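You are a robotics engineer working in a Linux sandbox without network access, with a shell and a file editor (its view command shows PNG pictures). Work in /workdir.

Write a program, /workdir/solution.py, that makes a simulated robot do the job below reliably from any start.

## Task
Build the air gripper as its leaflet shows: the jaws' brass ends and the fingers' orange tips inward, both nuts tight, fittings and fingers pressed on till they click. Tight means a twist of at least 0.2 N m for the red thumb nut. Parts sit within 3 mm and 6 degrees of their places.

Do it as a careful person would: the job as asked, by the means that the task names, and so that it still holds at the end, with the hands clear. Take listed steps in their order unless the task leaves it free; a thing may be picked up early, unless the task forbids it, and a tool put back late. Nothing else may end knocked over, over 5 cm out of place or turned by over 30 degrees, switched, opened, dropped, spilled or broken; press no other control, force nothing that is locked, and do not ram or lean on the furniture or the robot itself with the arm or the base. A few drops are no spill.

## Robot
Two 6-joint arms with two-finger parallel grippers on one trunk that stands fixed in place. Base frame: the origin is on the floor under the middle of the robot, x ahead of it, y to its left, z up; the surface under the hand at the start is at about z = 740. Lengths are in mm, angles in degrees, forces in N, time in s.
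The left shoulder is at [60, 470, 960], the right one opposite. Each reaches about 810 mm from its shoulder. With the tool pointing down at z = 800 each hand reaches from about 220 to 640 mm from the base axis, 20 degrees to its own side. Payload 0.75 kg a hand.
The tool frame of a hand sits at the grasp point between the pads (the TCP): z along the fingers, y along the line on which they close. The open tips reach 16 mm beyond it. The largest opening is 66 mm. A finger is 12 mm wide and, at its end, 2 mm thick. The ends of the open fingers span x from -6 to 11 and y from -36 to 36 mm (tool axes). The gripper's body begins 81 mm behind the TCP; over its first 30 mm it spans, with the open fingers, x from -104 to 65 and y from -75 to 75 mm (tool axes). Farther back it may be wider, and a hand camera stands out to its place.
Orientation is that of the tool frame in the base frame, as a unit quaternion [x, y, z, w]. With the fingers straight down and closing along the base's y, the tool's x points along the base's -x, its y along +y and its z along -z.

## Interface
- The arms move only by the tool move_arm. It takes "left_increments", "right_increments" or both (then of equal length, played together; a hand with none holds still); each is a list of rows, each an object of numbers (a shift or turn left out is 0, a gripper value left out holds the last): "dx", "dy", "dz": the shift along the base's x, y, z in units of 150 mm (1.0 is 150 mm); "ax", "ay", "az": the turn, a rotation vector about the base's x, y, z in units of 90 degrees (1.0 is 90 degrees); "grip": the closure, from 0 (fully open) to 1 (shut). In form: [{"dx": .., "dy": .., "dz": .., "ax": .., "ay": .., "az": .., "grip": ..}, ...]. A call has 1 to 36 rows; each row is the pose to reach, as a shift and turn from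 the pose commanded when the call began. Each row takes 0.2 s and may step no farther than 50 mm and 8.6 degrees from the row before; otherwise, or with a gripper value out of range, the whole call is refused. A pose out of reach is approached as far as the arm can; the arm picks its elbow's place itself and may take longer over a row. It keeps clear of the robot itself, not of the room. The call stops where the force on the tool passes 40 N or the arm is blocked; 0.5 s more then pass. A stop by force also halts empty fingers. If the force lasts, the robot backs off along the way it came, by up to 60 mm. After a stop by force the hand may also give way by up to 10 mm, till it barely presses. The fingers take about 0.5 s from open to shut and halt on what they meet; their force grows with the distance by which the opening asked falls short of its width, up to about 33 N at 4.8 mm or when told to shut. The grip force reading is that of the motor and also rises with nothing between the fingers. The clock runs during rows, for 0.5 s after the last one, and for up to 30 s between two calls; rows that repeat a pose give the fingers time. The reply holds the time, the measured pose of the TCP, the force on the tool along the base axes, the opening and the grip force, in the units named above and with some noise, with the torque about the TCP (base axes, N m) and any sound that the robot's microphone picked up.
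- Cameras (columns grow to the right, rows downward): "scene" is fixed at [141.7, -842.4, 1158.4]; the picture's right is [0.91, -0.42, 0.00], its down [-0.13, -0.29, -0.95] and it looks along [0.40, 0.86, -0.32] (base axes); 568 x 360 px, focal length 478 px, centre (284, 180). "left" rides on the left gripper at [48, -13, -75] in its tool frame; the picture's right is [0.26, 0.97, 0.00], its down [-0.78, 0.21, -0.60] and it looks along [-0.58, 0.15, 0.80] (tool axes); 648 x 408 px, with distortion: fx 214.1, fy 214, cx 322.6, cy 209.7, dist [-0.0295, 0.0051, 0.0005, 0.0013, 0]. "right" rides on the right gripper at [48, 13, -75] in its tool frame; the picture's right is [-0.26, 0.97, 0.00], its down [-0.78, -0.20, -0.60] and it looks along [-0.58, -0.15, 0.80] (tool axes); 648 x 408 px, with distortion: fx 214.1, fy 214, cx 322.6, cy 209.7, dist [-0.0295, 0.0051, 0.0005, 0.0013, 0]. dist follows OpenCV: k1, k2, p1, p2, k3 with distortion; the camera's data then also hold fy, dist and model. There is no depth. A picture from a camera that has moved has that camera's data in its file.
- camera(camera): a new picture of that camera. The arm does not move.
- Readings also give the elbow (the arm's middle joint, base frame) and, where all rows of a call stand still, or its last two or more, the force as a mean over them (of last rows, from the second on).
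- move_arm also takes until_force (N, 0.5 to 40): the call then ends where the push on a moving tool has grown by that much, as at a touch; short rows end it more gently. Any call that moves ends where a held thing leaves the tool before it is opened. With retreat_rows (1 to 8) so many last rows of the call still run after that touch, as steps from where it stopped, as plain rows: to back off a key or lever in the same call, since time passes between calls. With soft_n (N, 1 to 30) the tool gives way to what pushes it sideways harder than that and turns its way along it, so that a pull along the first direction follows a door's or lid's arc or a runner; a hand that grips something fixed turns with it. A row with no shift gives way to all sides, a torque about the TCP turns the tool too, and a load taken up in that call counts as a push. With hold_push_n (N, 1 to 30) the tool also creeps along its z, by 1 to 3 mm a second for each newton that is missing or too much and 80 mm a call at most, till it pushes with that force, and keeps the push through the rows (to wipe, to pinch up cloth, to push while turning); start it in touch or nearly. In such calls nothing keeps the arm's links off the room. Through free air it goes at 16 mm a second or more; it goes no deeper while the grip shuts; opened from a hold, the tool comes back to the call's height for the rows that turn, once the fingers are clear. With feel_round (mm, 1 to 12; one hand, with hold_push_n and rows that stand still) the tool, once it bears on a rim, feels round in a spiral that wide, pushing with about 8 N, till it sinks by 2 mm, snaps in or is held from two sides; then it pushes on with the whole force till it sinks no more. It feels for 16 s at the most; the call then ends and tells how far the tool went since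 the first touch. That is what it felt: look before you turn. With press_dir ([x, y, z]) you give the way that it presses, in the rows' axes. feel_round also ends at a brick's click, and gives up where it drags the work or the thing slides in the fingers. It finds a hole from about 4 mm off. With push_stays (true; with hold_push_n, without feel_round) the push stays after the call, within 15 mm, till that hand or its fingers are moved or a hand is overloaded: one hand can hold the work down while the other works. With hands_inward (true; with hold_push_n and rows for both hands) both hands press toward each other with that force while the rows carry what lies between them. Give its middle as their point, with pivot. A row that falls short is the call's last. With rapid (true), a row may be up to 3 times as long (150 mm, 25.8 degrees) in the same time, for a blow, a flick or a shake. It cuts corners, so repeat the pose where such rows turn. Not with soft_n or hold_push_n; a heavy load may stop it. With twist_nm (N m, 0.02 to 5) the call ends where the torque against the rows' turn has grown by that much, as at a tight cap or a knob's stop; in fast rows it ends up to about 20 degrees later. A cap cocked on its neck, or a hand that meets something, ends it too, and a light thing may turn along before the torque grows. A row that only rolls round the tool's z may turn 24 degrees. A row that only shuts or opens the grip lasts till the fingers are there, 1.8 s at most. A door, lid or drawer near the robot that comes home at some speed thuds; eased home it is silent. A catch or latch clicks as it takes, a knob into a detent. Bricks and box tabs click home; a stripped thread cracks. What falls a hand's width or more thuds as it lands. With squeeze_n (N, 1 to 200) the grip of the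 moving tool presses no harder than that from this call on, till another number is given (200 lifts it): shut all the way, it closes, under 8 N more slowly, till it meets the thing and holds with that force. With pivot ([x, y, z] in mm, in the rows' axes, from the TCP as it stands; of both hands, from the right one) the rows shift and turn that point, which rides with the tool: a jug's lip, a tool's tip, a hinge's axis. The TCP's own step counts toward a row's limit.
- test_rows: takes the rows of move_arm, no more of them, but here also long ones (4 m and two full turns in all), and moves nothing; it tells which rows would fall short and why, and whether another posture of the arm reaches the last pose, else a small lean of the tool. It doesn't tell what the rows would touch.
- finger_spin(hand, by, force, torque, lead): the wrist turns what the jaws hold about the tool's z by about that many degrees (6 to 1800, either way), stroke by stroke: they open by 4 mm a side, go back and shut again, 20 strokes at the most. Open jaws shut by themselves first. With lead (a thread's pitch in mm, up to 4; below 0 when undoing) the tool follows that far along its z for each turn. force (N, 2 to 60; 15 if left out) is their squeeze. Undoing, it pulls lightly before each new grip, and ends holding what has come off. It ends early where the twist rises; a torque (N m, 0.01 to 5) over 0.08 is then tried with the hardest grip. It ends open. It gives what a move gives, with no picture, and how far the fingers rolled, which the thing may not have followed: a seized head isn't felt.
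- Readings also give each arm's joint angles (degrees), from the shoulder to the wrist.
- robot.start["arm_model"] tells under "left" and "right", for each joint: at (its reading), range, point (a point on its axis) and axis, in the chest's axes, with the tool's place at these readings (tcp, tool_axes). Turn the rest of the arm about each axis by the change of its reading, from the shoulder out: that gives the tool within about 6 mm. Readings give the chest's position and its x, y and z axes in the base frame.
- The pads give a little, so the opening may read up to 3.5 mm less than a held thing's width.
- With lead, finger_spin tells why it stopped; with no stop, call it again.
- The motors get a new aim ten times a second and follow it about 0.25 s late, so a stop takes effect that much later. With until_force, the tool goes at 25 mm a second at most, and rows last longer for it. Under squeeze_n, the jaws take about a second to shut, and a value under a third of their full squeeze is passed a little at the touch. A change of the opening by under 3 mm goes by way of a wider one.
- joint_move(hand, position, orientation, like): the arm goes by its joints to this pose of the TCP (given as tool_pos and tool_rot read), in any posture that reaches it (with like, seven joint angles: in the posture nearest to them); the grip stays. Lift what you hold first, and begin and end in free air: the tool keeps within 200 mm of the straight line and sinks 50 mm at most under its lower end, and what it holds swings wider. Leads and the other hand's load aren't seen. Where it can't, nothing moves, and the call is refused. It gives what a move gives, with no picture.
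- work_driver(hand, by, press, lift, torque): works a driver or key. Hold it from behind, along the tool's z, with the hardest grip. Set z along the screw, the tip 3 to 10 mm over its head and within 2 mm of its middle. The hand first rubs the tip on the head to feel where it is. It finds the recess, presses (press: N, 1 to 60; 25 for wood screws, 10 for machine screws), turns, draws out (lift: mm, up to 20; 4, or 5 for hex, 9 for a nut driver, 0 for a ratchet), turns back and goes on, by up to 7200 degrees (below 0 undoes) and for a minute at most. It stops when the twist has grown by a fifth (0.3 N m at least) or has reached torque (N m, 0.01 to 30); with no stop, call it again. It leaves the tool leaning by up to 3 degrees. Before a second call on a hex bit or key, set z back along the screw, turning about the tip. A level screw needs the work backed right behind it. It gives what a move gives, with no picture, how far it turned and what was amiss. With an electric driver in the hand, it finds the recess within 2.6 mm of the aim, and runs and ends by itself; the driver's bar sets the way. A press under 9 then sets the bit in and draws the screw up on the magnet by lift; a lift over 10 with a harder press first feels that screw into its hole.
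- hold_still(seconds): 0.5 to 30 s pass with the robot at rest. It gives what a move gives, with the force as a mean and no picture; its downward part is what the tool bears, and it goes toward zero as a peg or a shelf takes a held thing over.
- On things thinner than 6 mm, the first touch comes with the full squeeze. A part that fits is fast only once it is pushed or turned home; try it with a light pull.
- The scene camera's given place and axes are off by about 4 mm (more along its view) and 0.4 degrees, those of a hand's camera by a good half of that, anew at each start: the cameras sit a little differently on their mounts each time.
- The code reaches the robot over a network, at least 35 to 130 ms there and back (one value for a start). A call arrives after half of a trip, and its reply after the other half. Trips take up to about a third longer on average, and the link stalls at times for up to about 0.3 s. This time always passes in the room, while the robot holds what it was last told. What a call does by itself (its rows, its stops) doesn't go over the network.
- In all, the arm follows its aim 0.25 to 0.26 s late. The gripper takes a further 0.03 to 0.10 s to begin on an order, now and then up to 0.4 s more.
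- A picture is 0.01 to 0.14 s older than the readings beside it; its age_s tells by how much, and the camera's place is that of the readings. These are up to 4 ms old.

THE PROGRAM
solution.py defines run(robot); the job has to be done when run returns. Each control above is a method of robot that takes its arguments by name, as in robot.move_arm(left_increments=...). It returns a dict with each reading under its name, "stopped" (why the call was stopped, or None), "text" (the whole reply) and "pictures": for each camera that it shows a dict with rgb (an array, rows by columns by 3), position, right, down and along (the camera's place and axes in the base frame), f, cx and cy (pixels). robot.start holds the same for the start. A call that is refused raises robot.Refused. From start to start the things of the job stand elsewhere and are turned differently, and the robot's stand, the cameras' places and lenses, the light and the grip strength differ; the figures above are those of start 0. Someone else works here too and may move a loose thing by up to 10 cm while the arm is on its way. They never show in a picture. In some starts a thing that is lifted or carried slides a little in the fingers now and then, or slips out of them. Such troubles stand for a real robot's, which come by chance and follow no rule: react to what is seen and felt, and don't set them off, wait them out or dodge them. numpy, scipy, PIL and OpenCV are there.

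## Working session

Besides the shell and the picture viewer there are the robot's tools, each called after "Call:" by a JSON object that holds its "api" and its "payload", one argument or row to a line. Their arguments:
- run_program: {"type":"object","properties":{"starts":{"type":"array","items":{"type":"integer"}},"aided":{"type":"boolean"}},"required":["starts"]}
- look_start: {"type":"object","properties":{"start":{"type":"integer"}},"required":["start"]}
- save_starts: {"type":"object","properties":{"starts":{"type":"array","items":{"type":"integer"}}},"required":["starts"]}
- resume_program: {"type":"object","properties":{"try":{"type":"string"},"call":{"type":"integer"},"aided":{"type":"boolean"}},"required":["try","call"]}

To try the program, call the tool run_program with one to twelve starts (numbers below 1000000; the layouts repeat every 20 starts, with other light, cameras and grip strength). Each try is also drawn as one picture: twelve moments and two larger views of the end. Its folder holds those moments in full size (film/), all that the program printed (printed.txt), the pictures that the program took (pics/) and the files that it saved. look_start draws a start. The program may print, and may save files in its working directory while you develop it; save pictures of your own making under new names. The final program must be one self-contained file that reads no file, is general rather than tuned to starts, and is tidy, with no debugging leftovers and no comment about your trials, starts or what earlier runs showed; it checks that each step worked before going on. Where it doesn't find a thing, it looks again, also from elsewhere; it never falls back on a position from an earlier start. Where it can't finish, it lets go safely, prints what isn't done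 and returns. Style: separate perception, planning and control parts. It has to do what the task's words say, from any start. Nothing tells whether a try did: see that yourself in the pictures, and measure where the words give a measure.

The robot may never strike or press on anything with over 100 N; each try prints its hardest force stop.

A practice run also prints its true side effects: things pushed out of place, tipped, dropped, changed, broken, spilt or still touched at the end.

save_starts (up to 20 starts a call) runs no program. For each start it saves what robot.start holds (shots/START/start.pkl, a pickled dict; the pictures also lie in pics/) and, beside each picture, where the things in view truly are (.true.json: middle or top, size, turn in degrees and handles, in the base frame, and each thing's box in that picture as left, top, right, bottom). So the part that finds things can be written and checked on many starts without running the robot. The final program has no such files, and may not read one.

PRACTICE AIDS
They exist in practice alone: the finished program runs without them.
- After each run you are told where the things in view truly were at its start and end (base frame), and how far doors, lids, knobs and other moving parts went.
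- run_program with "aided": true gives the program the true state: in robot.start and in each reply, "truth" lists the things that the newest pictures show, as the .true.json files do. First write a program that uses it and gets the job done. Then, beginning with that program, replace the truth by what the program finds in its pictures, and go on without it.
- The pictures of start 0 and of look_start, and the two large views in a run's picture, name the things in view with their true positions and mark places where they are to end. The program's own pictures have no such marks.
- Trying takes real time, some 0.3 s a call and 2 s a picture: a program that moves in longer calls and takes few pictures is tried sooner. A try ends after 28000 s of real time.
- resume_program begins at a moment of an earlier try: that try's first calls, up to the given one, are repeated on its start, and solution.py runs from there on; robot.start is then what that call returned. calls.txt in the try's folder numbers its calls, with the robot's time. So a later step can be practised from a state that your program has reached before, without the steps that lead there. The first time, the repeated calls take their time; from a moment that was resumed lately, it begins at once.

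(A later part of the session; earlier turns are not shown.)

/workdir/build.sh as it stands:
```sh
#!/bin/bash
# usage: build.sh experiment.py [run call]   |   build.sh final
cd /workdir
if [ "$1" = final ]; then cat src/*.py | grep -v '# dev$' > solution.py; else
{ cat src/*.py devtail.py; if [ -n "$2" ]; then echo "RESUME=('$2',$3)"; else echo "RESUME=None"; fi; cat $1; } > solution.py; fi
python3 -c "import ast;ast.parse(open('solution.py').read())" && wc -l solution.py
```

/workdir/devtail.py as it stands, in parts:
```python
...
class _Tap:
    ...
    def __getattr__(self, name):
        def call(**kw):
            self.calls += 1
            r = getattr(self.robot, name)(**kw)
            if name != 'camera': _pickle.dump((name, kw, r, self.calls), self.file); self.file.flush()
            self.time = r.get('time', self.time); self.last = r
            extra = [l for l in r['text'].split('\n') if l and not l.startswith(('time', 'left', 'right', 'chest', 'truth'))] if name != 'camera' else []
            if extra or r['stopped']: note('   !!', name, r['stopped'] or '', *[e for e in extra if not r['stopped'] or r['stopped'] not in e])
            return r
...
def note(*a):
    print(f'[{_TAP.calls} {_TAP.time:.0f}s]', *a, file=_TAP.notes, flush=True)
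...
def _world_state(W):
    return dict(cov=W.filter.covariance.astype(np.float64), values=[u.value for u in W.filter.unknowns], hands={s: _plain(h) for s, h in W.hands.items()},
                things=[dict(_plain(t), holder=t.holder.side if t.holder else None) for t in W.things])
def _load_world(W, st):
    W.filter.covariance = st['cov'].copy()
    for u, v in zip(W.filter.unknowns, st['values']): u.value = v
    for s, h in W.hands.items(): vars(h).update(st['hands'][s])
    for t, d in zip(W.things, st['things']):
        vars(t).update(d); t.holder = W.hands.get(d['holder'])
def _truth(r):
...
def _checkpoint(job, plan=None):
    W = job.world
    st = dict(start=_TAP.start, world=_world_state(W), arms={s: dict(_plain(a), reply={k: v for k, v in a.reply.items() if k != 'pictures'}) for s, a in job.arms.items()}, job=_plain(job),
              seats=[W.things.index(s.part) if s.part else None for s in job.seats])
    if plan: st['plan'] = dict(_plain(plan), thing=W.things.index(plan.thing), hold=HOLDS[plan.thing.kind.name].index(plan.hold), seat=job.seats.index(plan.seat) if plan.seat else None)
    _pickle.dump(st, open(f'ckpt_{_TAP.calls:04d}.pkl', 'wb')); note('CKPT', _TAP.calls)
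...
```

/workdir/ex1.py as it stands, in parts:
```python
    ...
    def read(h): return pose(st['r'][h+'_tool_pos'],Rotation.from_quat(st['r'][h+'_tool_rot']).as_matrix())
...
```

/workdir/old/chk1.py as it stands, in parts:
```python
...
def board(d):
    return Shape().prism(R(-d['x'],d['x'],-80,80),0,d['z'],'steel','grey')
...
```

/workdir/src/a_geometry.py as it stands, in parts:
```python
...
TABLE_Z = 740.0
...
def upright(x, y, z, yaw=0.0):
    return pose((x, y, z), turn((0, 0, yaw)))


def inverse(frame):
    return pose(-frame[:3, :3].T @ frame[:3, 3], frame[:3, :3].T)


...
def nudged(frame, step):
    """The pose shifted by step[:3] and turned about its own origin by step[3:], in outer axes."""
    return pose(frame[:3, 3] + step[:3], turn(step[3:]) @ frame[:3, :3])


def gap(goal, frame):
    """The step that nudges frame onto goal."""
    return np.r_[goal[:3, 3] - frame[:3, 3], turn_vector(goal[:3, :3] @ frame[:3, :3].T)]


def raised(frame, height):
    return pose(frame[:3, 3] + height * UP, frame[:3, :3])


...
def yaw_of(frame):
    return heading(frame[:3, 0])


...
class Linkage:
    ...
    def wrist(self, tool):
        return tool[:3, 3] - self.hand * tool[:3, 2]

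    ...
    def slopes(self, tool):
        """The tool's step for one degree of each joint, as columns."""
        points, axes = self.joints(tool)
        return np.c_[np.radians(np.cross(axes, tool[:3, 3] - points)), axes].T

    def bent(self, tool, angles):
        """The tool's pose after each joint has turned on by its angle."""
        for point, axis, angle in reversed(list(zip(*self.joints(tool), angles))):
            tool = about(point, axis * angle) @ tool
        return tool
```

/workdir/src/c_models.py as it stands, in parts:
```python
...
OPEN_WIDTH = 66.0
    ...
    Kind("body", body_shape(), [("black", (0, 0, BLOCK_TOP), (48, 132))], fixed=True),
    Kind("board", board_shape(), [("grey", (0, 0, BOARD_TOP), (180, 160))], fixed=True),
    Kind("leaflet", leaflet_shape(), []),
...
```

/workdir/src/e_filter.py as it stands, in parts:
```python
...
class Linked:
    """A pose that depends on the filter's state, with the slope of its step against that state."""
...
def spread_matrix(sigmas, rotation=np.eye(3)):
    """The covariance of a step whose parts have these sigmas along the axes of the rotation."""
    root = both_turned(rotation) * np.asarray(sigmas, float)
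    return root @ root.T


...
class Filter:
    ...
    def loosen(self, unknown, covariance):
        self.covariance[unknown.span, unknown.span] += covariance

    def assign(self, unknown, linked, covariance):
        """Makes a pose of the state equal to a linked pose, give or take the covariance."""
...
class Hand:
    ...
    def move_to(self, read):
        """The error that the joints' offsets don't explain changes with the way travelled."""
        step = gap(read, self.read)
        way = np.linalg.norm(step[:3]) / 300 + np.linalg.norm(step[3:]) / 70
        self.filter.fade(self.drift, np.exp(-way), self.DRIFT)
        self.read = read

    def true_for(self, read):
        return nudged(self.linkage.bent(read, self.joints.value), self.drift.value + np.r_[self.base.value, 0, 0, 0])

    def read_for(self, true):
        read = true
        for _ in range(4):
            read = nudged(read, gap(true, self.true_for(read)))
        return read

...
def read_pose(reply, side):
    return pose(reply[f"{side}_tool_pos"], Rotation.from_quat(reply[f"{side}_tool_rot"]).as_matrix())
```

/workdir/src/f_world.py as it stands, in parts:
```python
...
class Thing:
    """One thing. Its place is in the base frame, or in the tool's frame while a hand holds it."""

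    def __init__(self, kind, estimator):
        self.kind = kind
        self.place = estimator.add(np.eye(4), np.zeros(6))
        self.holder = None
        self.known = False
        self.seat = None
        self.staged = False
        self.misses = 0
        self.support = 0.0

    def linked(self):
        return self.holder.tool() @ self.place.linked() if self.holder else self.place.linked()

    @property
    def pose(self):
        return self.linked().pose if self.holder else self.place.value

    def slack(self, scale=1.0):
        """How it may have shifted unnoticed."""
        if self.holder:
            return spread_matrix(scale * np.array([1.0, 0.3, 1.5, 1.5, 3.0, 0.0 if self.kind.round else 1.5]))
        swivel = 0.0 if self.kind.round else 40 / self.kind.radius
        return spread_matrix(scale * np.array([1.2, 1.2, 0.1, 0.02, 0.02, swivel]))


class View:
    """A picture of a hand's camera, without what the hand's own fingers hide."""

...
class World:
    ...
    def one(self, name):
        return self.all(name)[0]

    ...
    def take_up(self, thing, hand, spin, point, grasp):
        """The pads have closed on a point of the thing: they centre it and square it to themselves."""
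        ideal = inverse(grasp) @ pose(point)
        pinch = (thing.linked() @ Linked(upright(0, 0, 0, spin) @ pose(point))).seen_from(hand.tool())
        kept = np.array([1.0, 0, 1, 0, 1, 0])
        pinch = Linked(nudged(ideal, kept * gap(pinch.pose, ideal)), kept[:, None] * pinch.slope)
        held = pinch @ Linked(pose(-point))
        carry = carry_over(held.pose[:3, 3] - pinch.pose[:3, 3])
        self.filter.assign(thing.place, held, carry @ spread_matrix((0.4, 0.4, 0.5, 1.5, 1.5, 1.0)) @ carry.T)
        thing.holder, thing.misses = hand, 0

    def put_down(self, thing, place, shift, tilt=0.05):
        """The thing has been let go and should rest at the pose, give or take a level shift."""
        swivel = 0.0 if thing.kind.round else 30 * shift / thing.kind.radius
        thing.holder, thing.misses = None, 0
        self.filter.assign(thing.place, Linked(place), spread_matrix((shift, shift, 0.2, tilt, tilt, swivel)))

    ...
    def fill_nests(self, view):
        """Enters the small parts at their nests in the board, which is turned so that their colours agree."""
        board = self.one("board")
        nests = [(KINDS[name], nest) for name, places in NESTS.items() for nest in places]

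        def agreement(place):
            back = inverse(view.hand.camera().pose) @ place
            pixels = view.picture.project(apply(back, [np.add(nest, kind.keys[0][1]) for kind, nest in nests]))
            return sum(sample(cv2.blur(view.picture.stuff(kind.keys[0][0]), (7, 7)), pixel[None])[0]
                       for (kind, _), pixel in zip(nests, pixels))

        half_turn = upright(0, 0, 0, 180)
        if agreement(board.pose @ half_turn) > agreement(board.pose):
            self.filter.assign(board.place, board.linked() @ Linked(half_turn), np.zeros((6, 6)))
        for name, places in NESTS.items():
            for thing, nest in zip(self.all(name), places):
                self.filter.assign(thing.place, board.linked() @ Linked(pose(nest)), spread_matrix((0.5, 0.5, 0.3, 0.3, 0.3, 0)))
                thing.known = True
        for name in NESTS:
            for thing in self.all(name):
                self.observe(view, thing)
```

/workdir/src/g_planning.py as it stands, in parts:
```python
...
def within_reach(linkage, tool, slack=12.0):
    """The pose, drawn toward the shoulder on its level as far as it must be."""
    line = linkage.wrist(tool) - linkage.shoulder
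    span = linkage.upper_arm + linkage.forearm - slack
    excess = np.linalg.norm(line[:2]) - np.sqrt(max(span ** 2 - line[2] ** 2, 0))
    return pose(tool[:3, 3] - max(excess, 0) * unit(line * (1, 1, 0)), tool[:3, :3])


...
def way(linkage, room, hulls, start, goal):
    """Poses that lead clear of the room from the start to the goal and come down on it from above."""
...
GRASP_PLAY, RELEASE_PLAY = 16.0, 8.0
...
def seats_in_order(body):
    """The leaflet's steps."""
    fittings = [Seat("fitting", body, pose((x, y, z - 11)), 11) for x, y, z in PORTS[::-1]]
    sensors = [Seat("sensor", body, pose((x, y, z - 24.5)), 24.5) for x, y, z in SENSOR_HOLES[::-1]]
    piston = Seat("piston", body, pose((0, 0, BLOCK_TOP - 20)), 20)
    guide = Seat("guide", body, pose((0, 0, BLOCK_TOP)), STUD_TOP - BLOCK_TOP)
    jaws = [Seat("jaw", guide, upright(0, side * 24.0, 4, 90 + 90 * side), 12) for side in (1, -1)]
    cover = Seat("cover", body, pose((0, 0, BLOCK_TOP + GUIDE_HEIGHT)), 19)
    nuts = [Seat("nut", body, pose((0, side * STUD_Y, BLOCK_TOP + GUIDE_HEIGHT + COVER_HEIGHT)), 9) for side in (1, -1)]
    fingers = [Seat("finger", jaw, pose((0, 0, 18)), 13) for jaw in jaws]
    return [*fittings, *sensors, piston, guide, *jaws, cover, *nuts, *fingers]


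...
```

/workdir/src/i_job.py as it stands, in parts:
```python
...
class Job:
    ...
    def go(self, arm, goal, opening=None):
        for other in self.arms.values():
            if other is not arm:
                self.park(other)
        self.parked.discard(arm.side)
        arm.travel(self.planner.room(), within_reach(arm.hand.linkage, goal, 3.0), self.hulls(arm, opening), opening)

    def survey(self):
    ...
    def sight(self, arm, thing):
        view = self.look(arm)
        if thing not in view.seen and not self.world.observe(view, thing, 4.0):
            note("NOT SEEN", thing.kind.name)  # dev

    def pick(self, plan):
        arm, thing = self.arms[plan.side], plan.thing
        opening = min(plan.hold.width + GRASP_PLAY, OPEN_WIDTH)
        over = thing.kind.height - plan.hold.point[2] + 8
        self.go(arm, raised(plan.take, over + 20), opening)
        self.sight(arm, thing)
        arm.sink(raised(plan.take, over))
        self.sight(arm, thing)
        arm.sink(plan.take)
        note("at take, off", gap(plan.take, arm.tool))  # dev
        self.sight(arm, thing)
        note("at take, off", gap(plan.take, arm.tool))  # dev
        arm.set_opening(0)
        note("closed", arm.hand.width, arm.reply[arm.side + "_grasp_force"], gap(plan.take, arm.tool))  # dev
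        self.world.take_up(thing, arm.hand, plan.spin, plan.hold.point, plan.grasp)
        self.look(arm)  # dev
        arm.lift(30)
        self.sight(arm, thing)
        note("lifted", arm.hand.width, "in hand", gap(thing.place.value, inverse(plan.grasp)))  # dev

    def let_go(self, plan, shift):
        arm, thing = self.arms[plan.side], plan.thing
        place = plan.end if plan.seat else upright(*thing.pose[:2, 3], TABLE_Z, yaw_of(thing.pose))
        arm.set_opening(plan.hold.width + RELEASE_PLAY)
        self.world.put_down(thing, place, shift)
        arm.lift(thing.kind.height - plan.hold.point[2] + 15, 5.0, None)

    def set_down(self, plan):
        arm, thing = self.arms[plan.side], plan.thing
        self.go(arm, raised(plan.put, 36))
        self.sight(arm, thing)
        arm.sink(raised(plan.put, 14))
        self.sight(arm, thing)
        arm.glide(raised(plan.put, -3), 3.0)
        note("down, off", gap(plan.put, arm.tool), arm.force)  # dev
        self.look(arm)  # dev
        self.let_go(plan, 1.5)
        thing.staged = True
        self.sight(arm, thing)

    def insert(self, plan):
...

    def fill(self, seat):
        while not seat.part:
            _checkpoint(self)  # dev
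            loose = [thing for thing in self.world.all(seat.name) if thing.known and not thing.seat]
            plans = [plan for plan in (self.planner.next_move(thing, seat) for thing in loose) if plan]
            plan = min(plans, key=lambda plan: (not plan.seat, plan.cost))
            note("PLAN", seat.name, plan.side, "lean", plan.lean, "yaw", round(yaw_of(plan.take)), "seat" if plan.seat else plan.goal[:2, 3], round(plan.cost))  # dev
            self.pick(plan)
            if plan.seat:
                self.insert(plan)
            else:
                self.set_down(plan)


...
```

```bash
cd /workdir && cat > src/h_control.py <<'E'


# ======================================================================================
# Control: one arm
# ======================================================================================

ROW_UNITS = np.array([150.0, 150, 150, 90, 90, 90])
ROW_KEYS = ("dx", "dy", "dz", "ax", "ay", "az")
MOST_ROWS = 34
FRICTION_LAG = np.array([0.1, 1.0, 0.3, 0.22, 0.12, 0.12])


class Arm:
    """Moves a hand to true poses.

    Friction keeps each joint behind its order by a small angle, in the direction it last turned. The
    order leads by that angle, so that the tool goes straight even where a joint turns round. aim is the
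    reading that the present order should give in free air.
    """

    def __init__(self, robot, hand):
        self.robot, self.hand, self.side = robot, hand, hand.side
        self.aim = hand.read
        self.lead = np.zeros(6)
        self.reply = robot.start
        self.opening = OPEN_WIDTH

    @property
    def tool(self):
        return self.hand.true_for(self.hand.read)

    @property
    def force(self):
        return np.array(self.reply[f"{self.side}_ft_force"])

    def heard(self, reply):
        self.reply = reply
        self.hand.move_to(read_pose(reply, self.side))
        self.hand.width = reply[f"{self.side}_grip_width"]
        return reply

    def order(self, aim, lead):
        """The shoulder's friction grows with the reach."""
        linkage = self.hand.linkage
        reach = np.linalg.norm((linkage.wrist(aim) - linkage.shoulder)[:2])
        return linkage.bent(aim, lead * FRICTION_LAG * (1, 0.3 + reach / 800, 1, 1, 1, 1))

    def leading(self, aims):
        """Rows for the aims, as (order, aim, lead); a step that is too long for one row takes several."""
        rows = [(self.order(self.aim, self.lead), self.aim, self.lead)]
        for aim in aims:
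            last_order, last_aim, last_lead = rows[-1]
            turned = np.linalg.solve(self.hand.linkage.slopes(aim), gap(aim, last_aim))
            lead = np.clip(last_lead + turned / 0.04, -1, 1)
            step = gap(self.order(aim, lead), last_order)
            count = int(max(np.linalg.norm(step[:3]) / 48, np.linalg.norm(step[3:]) / 8.4)) + 1
            rows += [(nudged(last_order, step * k / count), nudged(last_aim, gap(aim, last_aim) * k / count),
                      last_lead + (lead - last_lead) * k / count) for k in range(1, count + 1)]
        return rows[1:]

    def play(self, aims, opening=None, **options):
        """Runs through the aims, in as many calls as it takes. Tells whether nothing stopped it."""
        if opening is not None:
            self.opening = float(np.clip(opening, 0, OPEN_WIDTH))
        rows = self.leading(aims)
        while rows:
            start = self.order(self.aim, self.lead)
            steps = [gap(order, start) for order, _, _ in rows[:MOST_ROWS]]
            increments = [dict(zip(ROW_KEYS, (step / ROW_UNITS).tolist()), grip=1 - self.opening / OPEN_WIDTH)
                          for step in itertools.takewhile(lambda step: np.linalg.norm(step[3:]) < 165, steps)]
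            reply = self.heard(self.robot.move_arm(**{f"{self.side}_increments": increments}, **options))
            _, self.aim, self.lead = rows[len(increments) - 1]
            del rows[:len(increments)]
            if reply["stopped"]:
                self.settle()
                return False
        return True

    def settle(self):
        """Takes the reading as the aim; right only where the tool hangs free."""
        self.aim = self.hand.read

    def glide(self, tool, pace=4.0, opening=None, **options):
        """Goes straight to a true pose, by about pace mm a row."""
        step = gap(self.hand.read_for(tool), self.aim)
        count = int(max(np.linalg.norm(step[:3]) / pace, np.linalg.norm(step[3:]) / min(0.5 * pace, 8))) + 1
        return self.play([nudged(self.aim, step * (k + 1) / count) for k in range(count)], opening, **options)

    def approach(self, tool, pace=4.0, opening=None):
        """Glides through free air."""
        free = self.glide(tool, pace, opening)
        self.settle()
        return free

    def travel(self, room, goal, hulls, opening=None):
        tools = way(self.hand.linkage, room, hulls, self.hand.true_for(self.aim), goal)
        free = self.play([self.hand.read_for(tool) for tool in tools], opening)
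        self.settle()
        return free

    def lift(self, height, pace=6.0, opening=None):
        return self.approach(within_reach(self.hand.linkage, raised(self.tool, height), 6.0), pace, opening)

    def set_opening(self, opening, **options):
        return self.play([self.aim], opening, **options)
E
sed -i 's/arm\.sink(/arm.approach(/' src/i_job.py
python3 - <<'E'
p='/workdir/src/f_world.py';s=open(p).read()
s=s.replace('''    """One thing. Its place is in the base frame, or in the tool's frame while a hand holds it."""
''','''    """One thing. Its place is in the frame of the hand that holds it or the board it stands in, else of the base."""
''')
s=s.replace('''        self.holder = None
        self.known = False
''','''        self.holder = None
        self.nest = None
        self.known = False
''')
s=s.replace('''        return self.holder.tool() @ self.place.linked() if self.holder else self.place.linked()

    @property
    def pose(self):
        return self.linked().pose if self.holder else self.place.value
''','''        if self.holder:
            return self.holder.tool() @ self.place.linked()
        return self.nest.linked() @ self.place.linked() if self.nest else self.place.linked()

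    @property
    def pose(self):
        return self.linked().pose if self.holder or self.nest else self.place.value
''')
s=s.replace('''        thing.holder, thing.misses = hand, 0
''','''        if thing.nest:
            self.filter.loosen(thing.nest.place, thing.nest.slack())
        thing.holder, thing.nest, thing.misses = hand, None, 0
''')
s=s.replace('''                self.filter.assign(thing.place, board.linked() @ Linked(pose(nest)), spread_matrix((0.5, 0.5, 0.3, 0.3, 0.3, 0)))
                thing.known = True
''','''                self.filter.assign(thing.place, Linked(pose(nest)), spread_matrix((0.5, 0.5, 0.3, 0.3, 0.3, 0)))
                thing.nest, thing.known = board, True
''')
open(p,'w').write(s)
p='/workdir/src/c_models.py';s=open(p).read()
s=s.replace('(180, 160))], fixed=True),','(180, 160))]),');open(p,'w').write(s)
p='/workdir/src/g_planning.py';s=open(p).read()
s=s.replace('pose((x, y, z - 11)), 11)','pose((x, y, z - 9)), 9)');open(p,'w').write(s)
p='/workdir/devtail.py';s=open(p).read()
s=s.replace("holder=t.holder.side if t.holder else None)","holder=t.holder.side if t.holder else None, nest=bool(t.nest))").replace("t.holder = W.hands.get(d['holder'])","t.holder = W.hands.get(d['holder']); t.nest = W.one('board') if d.get('nest') else None")
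s=s.replace("'chest', 'truth'))","'chest', 'truth', 'stops so far'))")
open(p,'w').write(s)
E
python3 - <<'E'
p='/workdir/src/i_job.py';s=open(p).read()
a=s.index('    def pick(self, plan):');b=s.index('    def fill(self, seat):')
s=s[:a]+'''    def pick(self, plan):
        arm, thing = self.arms[plan.side], plan.thing
        opening = min(plan.hold.width + GRASP_PLAY, OPEN_WIDTH)
        over = thing.kind.height - plan.hold.point[2] + 8
        self.go(arm, raised(plan.take, over + 12), opening)
        self.sight(arm, thing)
        arm.approach(raised(plan.take, over - 2))
        note("over, off", gap(plan.take, arm.tool))  # dev
        arm.approach(plan.take)
        note("at take, off", gap(plan.take, arm.tool))  # dev
        arm.set_opening(0)
        note("closed", arm.hand.width, arm.reply[arm.side + "_grasp_force"], gap(plan.take, arm.tool))  # dev
        self.world.take_up(thing, arm.hand, plan.spin, plan.hold.point, plan.grasp)
        before = arm.tool
        arm.lift(5)
        note("lift 5", gap(arm.tool, before))  # dev
        arm.lift(20)
        note("lifted", arm.hand.width, gap(arm.tool, before))  # dev

    def let_go(self, plan, shift):
        arm, thing = self.arms[plan.side], plan.thing
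        place = plan.end if plan.seat else upright(*thing.pose[:2, 3], TABLE_Z, yaw_of(thing.pose))
        before = arm.tool
        arm.set_opening(plan.hold.width + RELEASE_PLAY)
        note("opened", gap(arm.tool, before), arm.force)  # dev
        self.world.put_down(thing, place, shift)
        arm.lift(thing.kind.height - plan.hold.point[2] + 12)
        note("off", gap(arm.tool, before))  # dev

    def set_down(self, plan):
        arm, thing = self.arms[plan.side], plan.thing
        self.go(arm, raised(plan.put, 14))
        self.sight(arm, thing)
        note("in hand", gap(thing.place.value, inverse(plan.grasp)))  # dev
        plan.goal = upright(*thing.pose[:2, 3], TABLE_Z, yaw_of(thing.pose))
        arm.glide(raised(plan.put, -3), 3.0)
        note("down, off", gap(plan.put, arm.tool), arm.force)  # dev
        self.let_go(plan, 1.5)
        thing.staged = True
        self.sight(arm, thing)

    def insert(self, plan):
        arm, thing, seat = self.arms[plan.side], plan.thing, plan.seat
        self.go(arm, raised(plan.put, seat.depth + 18))
        self.sight(arm, thing)
        note("in hand", gap(thing.place.value, inverse(plan.grasp)))  # dev
        note("over, off", gap(plan.put, arm.tool), arm.force)  # dev
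        arm.approach(raised(plan.put, seat.depth + 6), 3.0)
        note("rim, off", gap(plan.put, arm.tool), arm.force)  # dev
        self.sight(arm, thing)
        note("rim, off", gap(plan.put, arm.tool), arm.force)  # dev
        _checkpoint(self, plan)  # dev
        self.enter(plan)

    def enter(self, plan):
        arm, thing, seat = self.arms[plan.side], plan.thing, plan.seat
        arm.approach(raised(plan.put, seat.depth + 3), 3.0)
        note("rim2, off", gap(plan.put, arm.tool), arm.force)  # dev
        arm.glide(raised(plan.put, -3), 3.0)
        note("in, off", gap(plan.put, arm.tool), arm.force)  # dev
        arm.play([arm.aim] * 8, hold_push_n=10 if seat.name in ("fitting", "finger") else 4, press_dir=[0, 0, -1], feel_round=4)
        note("pushed, off", gap(plan.put, arm.tool), arm.force)  # dev
        arm.set_opening(None)
        note("rest, off", gap(plan.put, arm.tool), arm.force)  # dev
        arm.settle()
        self.let_go(plan, 0.5)
        thing.seat, seat.part = seat, thing
        self.sight(arm, thing)

'''+s[b:]
open(p,'w').write(s)
E
cat > ex.py <<'E'
def _experiment(job, plan):
    job.survey()
    for seat in job.seats[:6]: job.fill(seat)
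    _checkpoint(job)
E
./build.sh ex.py
```

```text
1804 solution.py
```

Call:
{"api": "run_program", "payload": {
  "starts": [0],
  "aided": true
}}

```text
start 0: the program ran to its end; ended at 379 s after 176 calls; force stops 0; side effects: grip guide is still touched; picture: runs/009_start0/film.png
truly, at the start (base frame, mm): gripper piston middle [534.0, 123.0, 773.0], turned 113.0 degrees; jaw guide middle [401.0, -202.0, 748.0], turned -78.0 degrees; blue cover plate middle [494.0, -328.0, 754.0], turned -81.0 degrees; sliding jaw middle [615.0, -205.0, 755.0], turned 96.0 degrees; yellow sensor middle [402.0, 127.0, 766.0], turned 113.0 degrees; sliding jaw middle [562.0, -351.0, 755.0], turned -63.0 degrees; yellow sensor middle [458.0, 150.0, 766.0], turned 113.0 degrees; gripper finger middle [637.0, -275.0, 766.0], turned -85.0 degrees; air fitting middle [424.0, 76.0, 761.0], turned 113.0 degrees; red thumb nut middle [445.0, 26.0, 769.0], turned 113.0 degrees; gripper finger middle [650.0, -369.0, 766.0], turned 85.0 degrees; air fitting middle [479.0, 100.0, 761.0], turned 113.0 degrees; red thumb nut middle [500.0, 49.0, 769.0], turned 113.0 degrees; kit board middle [479.0, 100.0, 752.0], turned -67.0 degrees; plate rest middle [494.0, -328.0, 746.0], turned -81.0 degrees
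truly, at the end (base frame, mm): gripper piston middle [525.0, -120.0, 795.0], turned 64.0 degrees; jaw guide middle [526.0, -120.0, 806.0], turned -90.0 degrees; blue cover plate middle [494.0, -328.0, 754.0], turned -81.0 degrees; sliding jaw middle [615.0, -205.0, 755.0], turned 96.0 degrees; yellow sensor middle [525.0, -202.0, 788.0], turned 119.0 degrees; sliding jaw middle [562.0, -351.0, 755.0], turned -63.0 degrees; yellow sensor middle [525.0, -38.0, 788.0], turned 101.0 degrees; gripper finger middle [637.0, -275.0, 766.0], turned -85.0 degrees; air fitting middle [482.0, -95.0, 787.0], turned 89.0 degrees; red thumb nut middle [444.0, 25.0, 769.0], turned 113.0 degrees; gripper finger middle [650.0, -369.0, 766.0], turned 85.0 degrees; air fitting middle [482.0, -145.0, 787.0], turned 47.0 degrees; red thumb nut middle [498.0, 49.0, 769.0], turned 113.0 degrees; plate rest middle [494.0, -328.0, 746.0], turned -81.0 degrees; kit board middle [477.0, 99.0, 752.0], turned -67.0 degrees; gripper leaflet middle [812.0, -86.0, 873.0], turned -90.0 degrees
```

```bash
cd /workdir && cat runs/009_start0/notes.txt | cut -c1-230 | sed 's/  */ /g'
```

```text
[3 4s] look left 
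[6 11s] look right nut 0.65 est-true [-0.4 -1.7 0.3] z [756.0, 783.0] tilt 0/0; nut 0.71 est-true [ 0.1 -2. 0.4] z [756.0, 783.0] tilt 0/0
[8 18s] look right cover 0.56 est-true [0.1 0.4 0.4] z [752.0, 757.0] tilt 0/0; guide 0.72 est-true [ 0.2 0.1 -0. ] z [740.0, 756.0] tilt 0/0
[8 18s] WORLD body [ 526 -120 740] -0 0.62; board [480 99 740] 22 0.74; leaflet [717 -88 740] -0 0.62; guide [ 401 -202 740] 12 0.72; cover [ 494 -328 752] 9 0.56; finger [ 634 -281 740] 6 0.71; finger [ 647 -363 740] 173 0.
[8 18s] CKPT 8
[8 18s] PLAN fitting right lean 20 yaw -128 seat 28
[10 28s] look right fitting 0.56 est-true [ 1. 0.8 -0.1] z [745.0, 777.0] tilt 0/0; nut 0.52 est-true [ 0.9 -0. 0.3] z [756.0, 783.0] tilt 0/0
[11 30s] over, off [ -0.8 -2.1 -19.7 -0.1 0.1 -0.3]
[12 32s] at take, off [-1. 1.6 0.2 0. 0.1 0. ]
[13 33s] closed 12.2 33.2 [-0.9 1.8 0.9 -0.1 -0.1 0.2]
[14 34s] lift 5 [ 0.5 0.6 5. 0.3 0. -0.3]
[15 35s] lifted 12.2 [ 1. 1.4 25.3 0.4 0.1 -0.3]
[17 38s] look right fitting(held) 0.50 est-true [ 2.1 0.1 -1.1] z [805.0, 837.0] tilt 0/2; body 0.59
[17 38s] in hand [-2.2 -0. -0.8 0.1 -1.2 -0. ]
[17 38s] over, off [ -0.7 0.1 -32.5 -0. 1.6 0. ] [1.5 1. 2.6]
[18 41s] rim, off [ 3.7 -1.8 -13.4 -0.2 -0.1 -0.2] [-6.1 -7.2 2. ]
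[19 41s] look right fitting(held) 0.48 est-true [ 2.6 0. -0.6] z [785.0, 817.0] tilt 2/0; body 0.55
[19 41s] rim, off [ 3.7 -1.8 -12.9 -0.2 0.2 -0.2] [-6.1 -7.2 2. ]
[19 41s] CKPT 19
[20 44s] rim2, off [ -0.6 0.5 -11.8 0.1 -0.3 0.3] [-8.3 -7.4 1.5]
[21 45s] in, off [-1.4 -0.5 -0.1 0. 0.1 -0. ] [ 0.1 -0.6 5. ]
[22 47s] !! move_arm stopped in row 6 (right hand): it sank and bears again, or is held from two sides; the commanded pose is now the measured one the right tool went since the first touch: [-0.4, -0.1, -0.8] heard: snap
[22 47s] pushed, off [-1.1 -0.5 1.3 0. 0.1 -0. ] [0.5 1.9 3.7]
[23 48s] rest, off [-1. -0.5 1.2 0. 0.1 -0. ] [1.6 1.7 2.7]
[24 48s] opened [0. 0.1 0. 0.1 0. 0.1] [2.7 2.6 0.6]
[25 50s] off [ 1.8 3.7 30.3 0.9 -0.2 -0. ]
[26 50s] look right fitting 0.58 est-true [2.2 0.2 0.4] z [771.0, 803.0] tilt 0/0; body 0.59
[26 50s] CKPT 26
[26 50s] PLAN fitting left lean 5 yaw 143 [330. -50.] 5
[29 58s] look left fitting 0.45 est-true [ 2.6 0.2 -0.5] z [745.0, 777.0] tilt 0/0; sensor 0.57 est-true [ 3.1 0.7 -0.5] z [744.0, 788.0] tilt 0/0
[30 60s] over, off [ 0.3 0.5 -18.2 0. -0.1 0.3]
[31 62s] at take, off [-1. -0.2 -0.7 -0. 0.3 -0.4]
[32 62s] closed 12.3 32.9 [-0.7 -0.3 -0.1 0.1 0.3 -0.5]
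[33 63s] lift 5 [-1.5 0.5 1.8 0.1 0.4 0. ]
[34 65s] lifted 12.3 [-1.2 -0.9 22.8 -0.3 0.5 -0. ]
[36 69s] look left fitting(held) 0.49 est-true [ 3.4 -1.6 -0.4] z [755.0, 788.0] tilt 0/1; nut 0.54 est-true [ 3.8 -0.6 0.1] z [756.0, 783.0] tilt 0/0
[36 69s] in hand [ 0.1 0.2 -0.1 -0.3 -0.5 0. ]
[37 72s] down, off [-1.2 -0.6 1. 0.3 -0.3 -0.3] [-9.1 15.9 5.9]
[38 73s] opened [-0.5 0.2 -4.2 0.2 0.1 0. ] [-1.3 2.4 2.3]
[39 74s] off [-0.6 1.4 17.6 0.6 0.5 0.2]
[40 74s] look left fitting 0.41 est-true [ 3.6 -0.3 -0.1] z [740.0, 772.0] tilt 0/0; nut 0.54 est-true [ 3.7 -0.5 0.1] z [756.0, 783.0] tilt 0/0
[40 74s] CKPT 40
[40 74s] PLAN fitting right lean 0 yaw -120 seat 1
[43 82s] look right fitting 0.45 est-true [ 3.4 -0.3 -0.1] z [740.0, 772.0] tilt 0/0; nut 0.67 est-true [ 3.3 -0.2 0.2] z [756.0, 783.0] tilt 0/0
[44 84s] over, off [ -1.8 0.9 -17.8 0.1 0.1 -0.2]
[45 86s] at take, off [ 0.4 -1.2 -1.5 0. 0.2 -0.1]
[46 87s] closed 11.9 33.3 [ 0.6 -1.1 -1.1 0.1 0.1 0.4]
[47 88s] lift 5 [-0.3 1.2 6.2 0.5 0.1 -0.3]
[48 89s] lifted 11.9 [-0.4 1.2 25.1 0.5 0.1 -0.3]
[50 92s] look right fitting(held) 0.57 est-true [ 4.8 0.8 -0. ] z [795.0, 827.0] tilt 2/2; fitting 0.60 est-true [2.3 0.3 0.4] z [771.0, 803.0] tilt 0/0
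[50 92s] in hand [ 0.2 -0.3 0.8 0.7 -1.1 0. ]
[50 92s] over, off [ 0.9 0.3 -23.4 1.6 1.5 -0.2] [-3.4 -2.5 2. ]
[51 95s] rim, off [ 1.4 -1.4 -15.1 0.1 -0.6 0.3] [-8.6 -6.1 1.9]
[52 95s] look right fitting(held) 0.55 est-true [ 3. 0.5 -0.7] z [786.0, 819.0] tilt 2/1; fitting 0.56 est-true [2.4 0.3 0.4] z [771.0, 803.0] tilt 0/0
[52 95s] rim, off [ 2.1 -0.9 -14.5 0.4 -0.9 0.3] [-8.6 -6.1 1.9]
[52 95s] CKPT 52
[53 97s] rim2, off [ -1.6 -0.5 -14.9 -0.3 0.3 -0.6] [12. 9.9 -3.3]
[54 98s] !! move_arm heard: snap
[54 98s] in, off [ 0.1 -0.1 1. -0. 0.5 0.1] [2.2 2.1 8.4]
[55 115s] !! move_arm the right tool went since the first touch: [0.8, 0.2, -2.3]
[55 115s] pushed, off [-0.6 -0.3 3.1 0.1 0.5 0.7] [ 0.3 -1.8 9.3]
[56 116s] rest, off [-0.6 -0.4 3.1 0.1 0.5 0.7] [-0.1 -2.3 8.3]
[57 117s] opened [ 0.1 0.8 -0.1 0.1 0. -0. ] [4.1 2.5 0.1]
[58 119s] off [-3. 4.4 20.1 0.2 0.7 0.4]
[59 119s] look right fitting 0.55 est-true [3. 0.8 0.7] z [771.0, 803.0] tilt 0/0; fitting 0.61 est-true [2.7 0.2 0.4] z [771.0, 803.0] tilt 0/0
[59 119s] CKPT 59
[59 119s] PLAN sensor left lean 5 yaw 143 [330. -50.] 5
[62 127s] look left sensor 0.60 est-true [ 1.2 -0.4 -0.7] z [744.0, 788.0] tilt 0/0; sensor 0.61 est-true [ 2.2 -0.2 -0.4] z [744.0, 788.0] tilt 0/0
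[63 129s] over, off [ -0.5 -1.3 -18.8 -0.5 -0.1 -0.3]
[64 131s] at take, off [ 0. 0.6 -0.5 0.2 0. 0.3]
[65 132s] closed 11.7 32.7 [ 0.1 0.8 -0.1 0.4 -0.1 0.3]
[66 132s] lift 5 [-0. -0.2 5.2 -0.2 -0.3 0.1]
[67 134s] lifted 11.7 [-1. 0.5 23.4 -0. 0.3 -0.2]
[69 137s] look left sensor(held) 0.41 est-true [ 3.9 -0.6 -1.3] z [753.0, 797.0] tilt 1/2; nut 0.56 est-true [2.4 0.3 0.2] z [756.0, 783.0] tilt 0/0
[69 137s] in hand [-0.2 0.5 0. -0.7 -0.8 0. ]
[70 140s] down, off [ 1.5 0.1 0.9 0.2 -0.1 -0. ] [-6.7 12.4 4.9]
[71 141s] opened [-0.3 -0.4 -4.4 0.3 0.5 0. ] [ 0.6 -1.5 2.1]
[72 143s] off [-1.1 -1.7 19.2 0.1 0.9 -0.1]
[73 143s] look left sensor 0.49 est-true [ 2.8 -0.7 -0.2] z [740.0, 784.0] tilt 0/0; nut 0.55 est-true [2.2 0.3 0.2] z [756.0, 783.0] tilt 0/0
[73 143s] CKPT 73
[73 143s] PLAN sensor right lean 20 yaw -120 seat 37
[76 152s] look right sensor 0.51 est-true [ 2.6 -0.5 -0.1] z [740.0, 784.0] tilt 0/0; nut 0.63 est-true [2.2 0.4 0.2] z [756.0, 783.0] tilt 0/0
[77 154s] over, off [ -1.2 1.9 -18.1 0.2 -0.3 0.2]
[78 156s] at take, off [-0.4 -0.1 -1.1 0. 0.3 -0.2]
[79 156s] closed 11.6 33.7 [-0.6 -0.9 -0.4 -0.1 0.7 -0.1]
[80 157s] lift 5 [-0.6 0.4 5.2 0. -0.2 -0. ]
[81 159s] lifted 11.6 [-0.3 0.7 25.3 -0.2 -0.3 -0. ]
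[83 162s] look right sensor(held) 0.50 est-true [ 3.4 0.8 -0.9] z [796.0, 840.0] tilt 2/2; fitting MISS est-true [2.8 0.3 0.4] z [771.0, 803.0] tilt 0/0
[83 162s] in hand [-0.1 0.1 0.2 -0.1 -1.1 0.1]
[83 162s] over, off [ -1. -0.1 -34.8 -2. -0.9 0.4] [3.1 1.9 3.6]
[84 164s] rim, off [ 1.4 -1. -29.9 -0.2 -0. -0.4] [-11.1 -10.1 0.5]
[85 164s] look right sensor(held) 0.48 est-true [ 3.3 0.5 -1.4] z [790.0, 835.0] tilt 1/2; fitting MISS est-true [2.8 0.3 0.4] z [771.0, 803.0] tilt 0/0
[85 164s] rim, off [ 1.2 -1.2 -29.4 1.7 -0.6 -0.2] [-11.1 -10.1 0.5]
[85 164s] CKPT 85
[86 166s] rim2, off [ 0.4 -2.4 -28.9 0.3 0.1 -0.2] [18.4 15. -3.2]
[87 169s] in, off [-0.3 -0.7 -5.1 -0.7 0.7 -0.2] [ 6.6 4.8 11.1]
[88 186s] !! move_arm the right tool went since the first touch: [0.3, 0.7, -1.1]
[88 186s] pushed, off [-0.7 -1.4 -4. -3. 0.6 -2. ] [-12.9 -13.5 11.3]
[89 186s] rest, off [-0.8 -1.5 -3.9 -2.9 0.4 -1.9] [-13.3 -13.3 12.4]
[90 188s] opened [-0.1 0.1 0. 0.2 -0. 0. ] [-3.2 -1.1 0.3]
[91 190s] off [-5. 3. 12.4 -1. -0.1 1.1]
[92 190s] look right sensor 0.41 est-true [ 4.4 4.2 -5.7] z [766.0, 811.0] tilt 3/0; fitting MISS est-true [2.7 0. 0.4] z [771.0, 803.0] tilt 0/0
[92 190s] CKPT 92
[92 190s] PLAN sensor left lean 5 yaw 129 [330. -50.] 6
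[95 198s] look left sensor 0.61 est-true [ 2. -0.1 -0.4] z [744.0, 788.0] tilt 0/0; nut 0.63 est-true [2.3 0.4 0.2] z [756.0, 783.0] tilt 0/0
[96 200s] over, off [ 0.2 -0.8 -17.9 -0.2 -0.2 0.3]
[97 202s] at take, off [-0.4 -0.7 -0.9 0.3 0.3 0.1]
[98 203s] closed 11.5 33.2 [-0.3 -0.8 -0.1 0.1 0.2 0. ]
[99 204s] lift 5 [-0.3 -0.2 3.9 -0. 0. 0.1]
[100 205s] lifted 11.5 [-0.5 -0.3 23.9 0. 0. 0.1]
[102 208s] look left sensor(held) 0.44 est-true [ 3.8 -0.9 -0.9] z [750.0, 794.0] tilt 1/1; nut 0.56 est-true [ 2.4 -0.6 0.2] z [756.0, 783.0] tilt 0/0
[102 208s] in hand [-0.9 0.2 0.2 -0.3 -0.8 0. ]
[103 211s] down, off [2. 0.8 0.6 0.2 0.1 0.1] [-2.9 6.5 4.2]
[104 212s] opened [-0.7 1. -4.2 0.4 0.3 0.3] [-7.5 15.6 1.9]
[105 213s] off [-1. 0.6 19.3 0.7 0.6 0.1]
[106 213s] look left sensor 0.46 est-true [ 3. -0.9 -0.2] z [740.0, 784.0] tilt 0/0; nut 0.56 est-true [ 2.5 -0.7 0.2] z [756.0, 783.0] tilt 0/0
[106 213s] CKPT 106
[106 213s] PLAN sensor right lean 0 yaw -120 seat 7
[109 222s] look right sensor 0.55 est-true [ 3. -0.7 -0.2] z [740.0, 784.0] tilt 0/0; nut 0.71 est-true [ 2.3 -0.4 0.3] z [756.0, 783.0] tilt 0/0
[110 224s] over, off [ -1.9 1.4 -19. -0. 0.4 0.1]
[111 225s] at take, off [-0.2 -0.9 -0.8 -0.4 -0. 0.3]
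[112 226s] closed 11.3 32.6 [-0. -0.8 -0.6 -0.4 -0. 0.3]
[113 227s] lift 5 [-2.1 -2.1 2.7 -0.5 0.5 -0.2]
[114 228s] lifted 11.3 [-1.3 -0.2 23.7 -0.3 0.3 0. ]
[116 232s] look right sensor(held) 0.47 est-true [ 4.3 0.8 -1.6] z [803.0, 847.0] tilt 0/2; fitting 0.58 est-true [3.3 0.4 0.4] z [771.0, 803.0] tilt 0/0
[116 232s] in hand [ 1.8 -0.1 0.6 -0.2 2.2 0. ]
[116 232s] over, off [ -1.7 0.2 -40.8 1.6 -1.5 -0.1] [2.7 1.3 3.3]
[117 235s] rim, off [ 0.9 -2.9 -31.8 -0.6 0.2 0.2] [13.8 8.3 -2.9]
[118 235s] look right sensor(held) 0.51 est-true [ 4.7 0.7 -1.8] z [793.0, 838.0] tilt 2/0; fitting 0.49 est-true [3.4 0.4 0.3] z [771.0, 803.0] tilt 0/0
[118 235s] rim, off [ 0.4 -2.8 -31.7 -0.5 0.2 0.2] [13.8 8.3 -2.9]
[118 235s] CKPT 118
[119 237s] rim2, off [ 0.1 -0.5 -26.9 0.1 0.3 -0.4] [0.3 0.6 3. ]
[120 239s] in, off [-0.1 -0.2 -3.9 -0.3 0.3 0. ] [-8.4 -5.5 10.7]
[121 256s] !! move_arm the right tool went since the first touch: [1.3, 1.2, -0.3]
[121 256s] pushed, off [-1.6 -1.2 -3.5 0.6 -1.2 2.4] [ 0.3 -3.2 11.1]
[122 257s] rest, off [-1.6 -1.2 -3.5 0.6 -1.2 2.4] [ 0.4 -3.4 9.9]
[123 259s] opened [ 0.1 -0.3 0.1 -0.2 -0. 0.2] [-0.2 -0.9 0.5]
[124 260s] off [-3.5 13.1 25.5 0.1 -0.9 1.7]
[125 260s] look right sensor 0.41 est-true [ 4.4 1.1 -5.4] z [766.0, 810.0] tilt 0/0; fitting 0.53 est-true [3.2 0.1 0.3] z [771.0, 803.0] tilt 0/0
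[125 260s] CKPT 125
[125 260s] PLAN piston left lean 5 yaw 144 [330. -50.] 5
[128 269s] look left piston 0.32 est-true [2. 0.1 0.9] z [756.0, 791.0] tilt 0/0; nut 0.57 est-true [ 2.5 -0.3 -0. ] z [756.0, 783.0] tilt 0/0
[129 271s] over, off [ -1.8 -0.8 -17.6 -0.2 0.4 0.2]
[130 272s] at take, off [-0. -0.1 1.1 0.2 0.2 -0.5]
[131 273s] closed 10.2 32.8 [ 0.6 0.2 1.5 0.2 0.2 -0.5]
[132 274s] lift 5 [-1.7 -0.1 3.2 0. 0.6 0. ]
[133 276s] lifted 10.2 [-1.5 -1.1 22.4 0. 0.7 0. ]
[135 280s] look left piston(held) 0.40 est-true [ 2.5 -1.6 0. ] z [756.0, 791.0] tilt 1/2; nut 0.55 est-true [ 2.1 -0.7 0.3] z [756.0, 783.0] tilt 0/0
[135 280s] in hand [-0.5 0.3 -1.5 -0.7 -0.7 0. ]
[136 283s] down, off [-1. -0.6 -0.2 0.4 0.2 0. ] [-7.7 14.1 4.6]
[137 284s] opened [-0.4 -0.2 -4.5 0.4 0.5 0. ] [-2. 3.3 1.5]
[138 285s] off [-0.4 0.9 16.2 0.5 0.8 -0.1]
[139 285s] look left piston 0.35 est-true [ 4. -0.8 0.5] z [740.0, 775.0] tilt 0/0; nut 0.54 est-true [ 2. -0.5 0.3] z [756.0, 783.0] tilt 0/0
[139 285s] CKPT 139
[139 285s] PLAN piston right lean 4 yaw -120 seat 15
[142 295s] look right piston 0.47 est-true [ 3.7 -0.4 0.6] z [740.0, 775.0] tilt 0/0; nut 0.69 est-true [ 2. -0.2 0.3] z [756.0, 783.0] tilt 0/0
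[143 297s] over, off [ -1.2 0.6 -15.1 0. 0.4 -0.2]
[144 298s] at take, off [ 1.4 1.3 0.7 0.4 -0.4 -0. ]
[145 299s] closed 10.6 32.9 [ 0.5 -0.6 0.7 -0. -0.2 0.1]
[146 300s] lift 5 [ 0.7 1.3 5.3 0.2 -0.1 -0.1]
[147 301s] lifted 10.6 [ 0.9 1.9 25.7 0.2 -0.1 -0.1]
[149 305s] look right piston(held) 0.45 est-true [ 3.8 0.3 -0.2] z [811.0, 846.0] tilt 0/1; body 0.64
[149 305s] in hand [-1.1 -0. -1.7 0.1 -1.6 0. ]
[149 305s] over, off [ -2.1 0.3 -34.2 -0.1 1.5 -0.1] [-0.2 -0.2 2.9]
[150 307s] rim, off [ 1.2 -0.7 -26.1 -0.1 0.2 0.1] [-8.4 -6.5 0.6]
[151 307s] look right piston(held) 0.40 est-true [3.1 0.3 0.2] z [803.0, 839.0] tilt 1/1; body 0.61
[151 307s] rim, off [ 1.4 -0.6 -26.6 -0.4 1.3 0.1] [-8.4 -6.5 0.6]
[151 307s] CKPT 151
[152 309s] rim2, off [ 2.6 -2. -21.8 -0.3 -0.1 0.1] [-15.5 -11.6 -0.4]
[153 312s] in, off [-0.8 0.2 -1.5 0.1 0.2 -0. ] [0.6 0.7 7.1]
[154 329s] !! move_arm the right tool went since the first touch: [-2.7, -1.4, -0.9]
[154 329s] pushed, off [ 2.1 1.6 -0.8 -0.8 1.3 -1.2] [15.4 15.3 3.8]
[155 329s] rest, off [ 2.2 1.6 -0.8 -0.8 1.3 -1.2] [13.7 13.9 4. ]
[156 330s] opened [ 0.4 -3.6 -0.3 -0.5 0.2 -0.1] [9.8 9.8 6.7]
[157 332s] off [ 4.7 -17.3 24.7 -1.3 1. -1.2]
[158 332s] look right piston MISS est-true [ 2.1 1.6 -2.4] z [778.0, 816.0] tilt 7/0; body 0.64
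[158 332s] NOT SEEN piston
[158 332s] CKPT 158
[158 332s] PLAN guide right lean 0 yaw -78 seat 14
[160 338s] look right guide 0.61 est-true [ 3.4 -0.2 -0.2] z [740.0, 756.0] tilt 0/0; fitting MISS est-true [3.1 0.2 0.3] z [771.0, 803.0] tilt 0/0
[161 341s] over, off [ -0.2 0.9 -14.1 0.1 -0.2 -0.6]
[162 342s] at take, off [ 1.3 0.7 1.3 0.2 -0. -0.1]
[163 344s] closed 47.5 33.1 [ 1.4 0.7 1.7 0.2 -0. 0.1]
[164 344s] lift 5 [-1.4 -1.2 3. -0.3 0.1 -0.1]
[165 346s] lifted 47.5 [-0.7 0.2 23.2 -0.2 0.2 -0.2]
[167 349s] look right guide(held) 0.45 est-true [ 0.9 -1.2 -3.6] z [883.0, 902.0] tilt 1/1; piston MISS est-true [ 2.1 1.6 -2.4] z [778.0, 816.0] tilt 7/0
[167 349s] in hand [-0.4 -0.1 -1.8 0.3 -0.1 0. ]
[167 349s] over, off [ -2.5 -5. -83.4 -0.9 1.1 -0.7] [-2.5 -1.4 1.9]
[168 354s] rim, off [ 3. 3.1 -34.7 0.4 -0.4 0.3] [2. 1.9 0.7]
[169 354s] look right guide(held) 0.45 est-true [ 3.7 1.2 -1.4] z [831.0, 849.0] tilt 1/1; piston MISS est-true [ 2.1 1.6 -2.4] z [778.0, 816.0] tilt 7/0
[169 354s] rim, off [ 4.2 4.3 -33.5 0.6 -1. 0.3] [2. 1.9 0.7]
[169 354s] CKPT 169
[170 356s] rim2, off [ -0.8 2.1 -30.8 0.3 -0.2 0. ] [-6.1 -5.6 -1. ]
[171 359s] in, off [ 0.2 0.1 0.5 -0.1 -0. 0.1] [2.3 1.6 4. ]
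[172 376s] !! move_arm the right tool went since the first touch: [0.1, -0.7, -0.6]
[172 376s] pushed, off [ 0.5 0.9 1.1 -1.6 0.7 -0.4] [8.8 7.8 6.2]
[173 376s] rest, off [ 0.5 1. 1.1 -1.6 0.7 -0.4] [7.4 7.9 7.8]
[174 377s] opened [ 3.6 -8.8 -4.3 -0.6 0.2 -0.8] [3.7 2.9 1.6]
[175 379s] off [ 5.9 -14.4 11.9 -1.6 0.4 -1. ]
[176 379s] look right guide 0.44 est-true [ 2.8 0.4 -1. ] z [798.0, 814.0] tilt 0/0; piston 0.56 est-true [ 3.3 0.7 -0.4] z [778.0, 813.0] tilt 0/0
[176 379s] CKPT 176
[176 379s] END real 675 cpu 63
```

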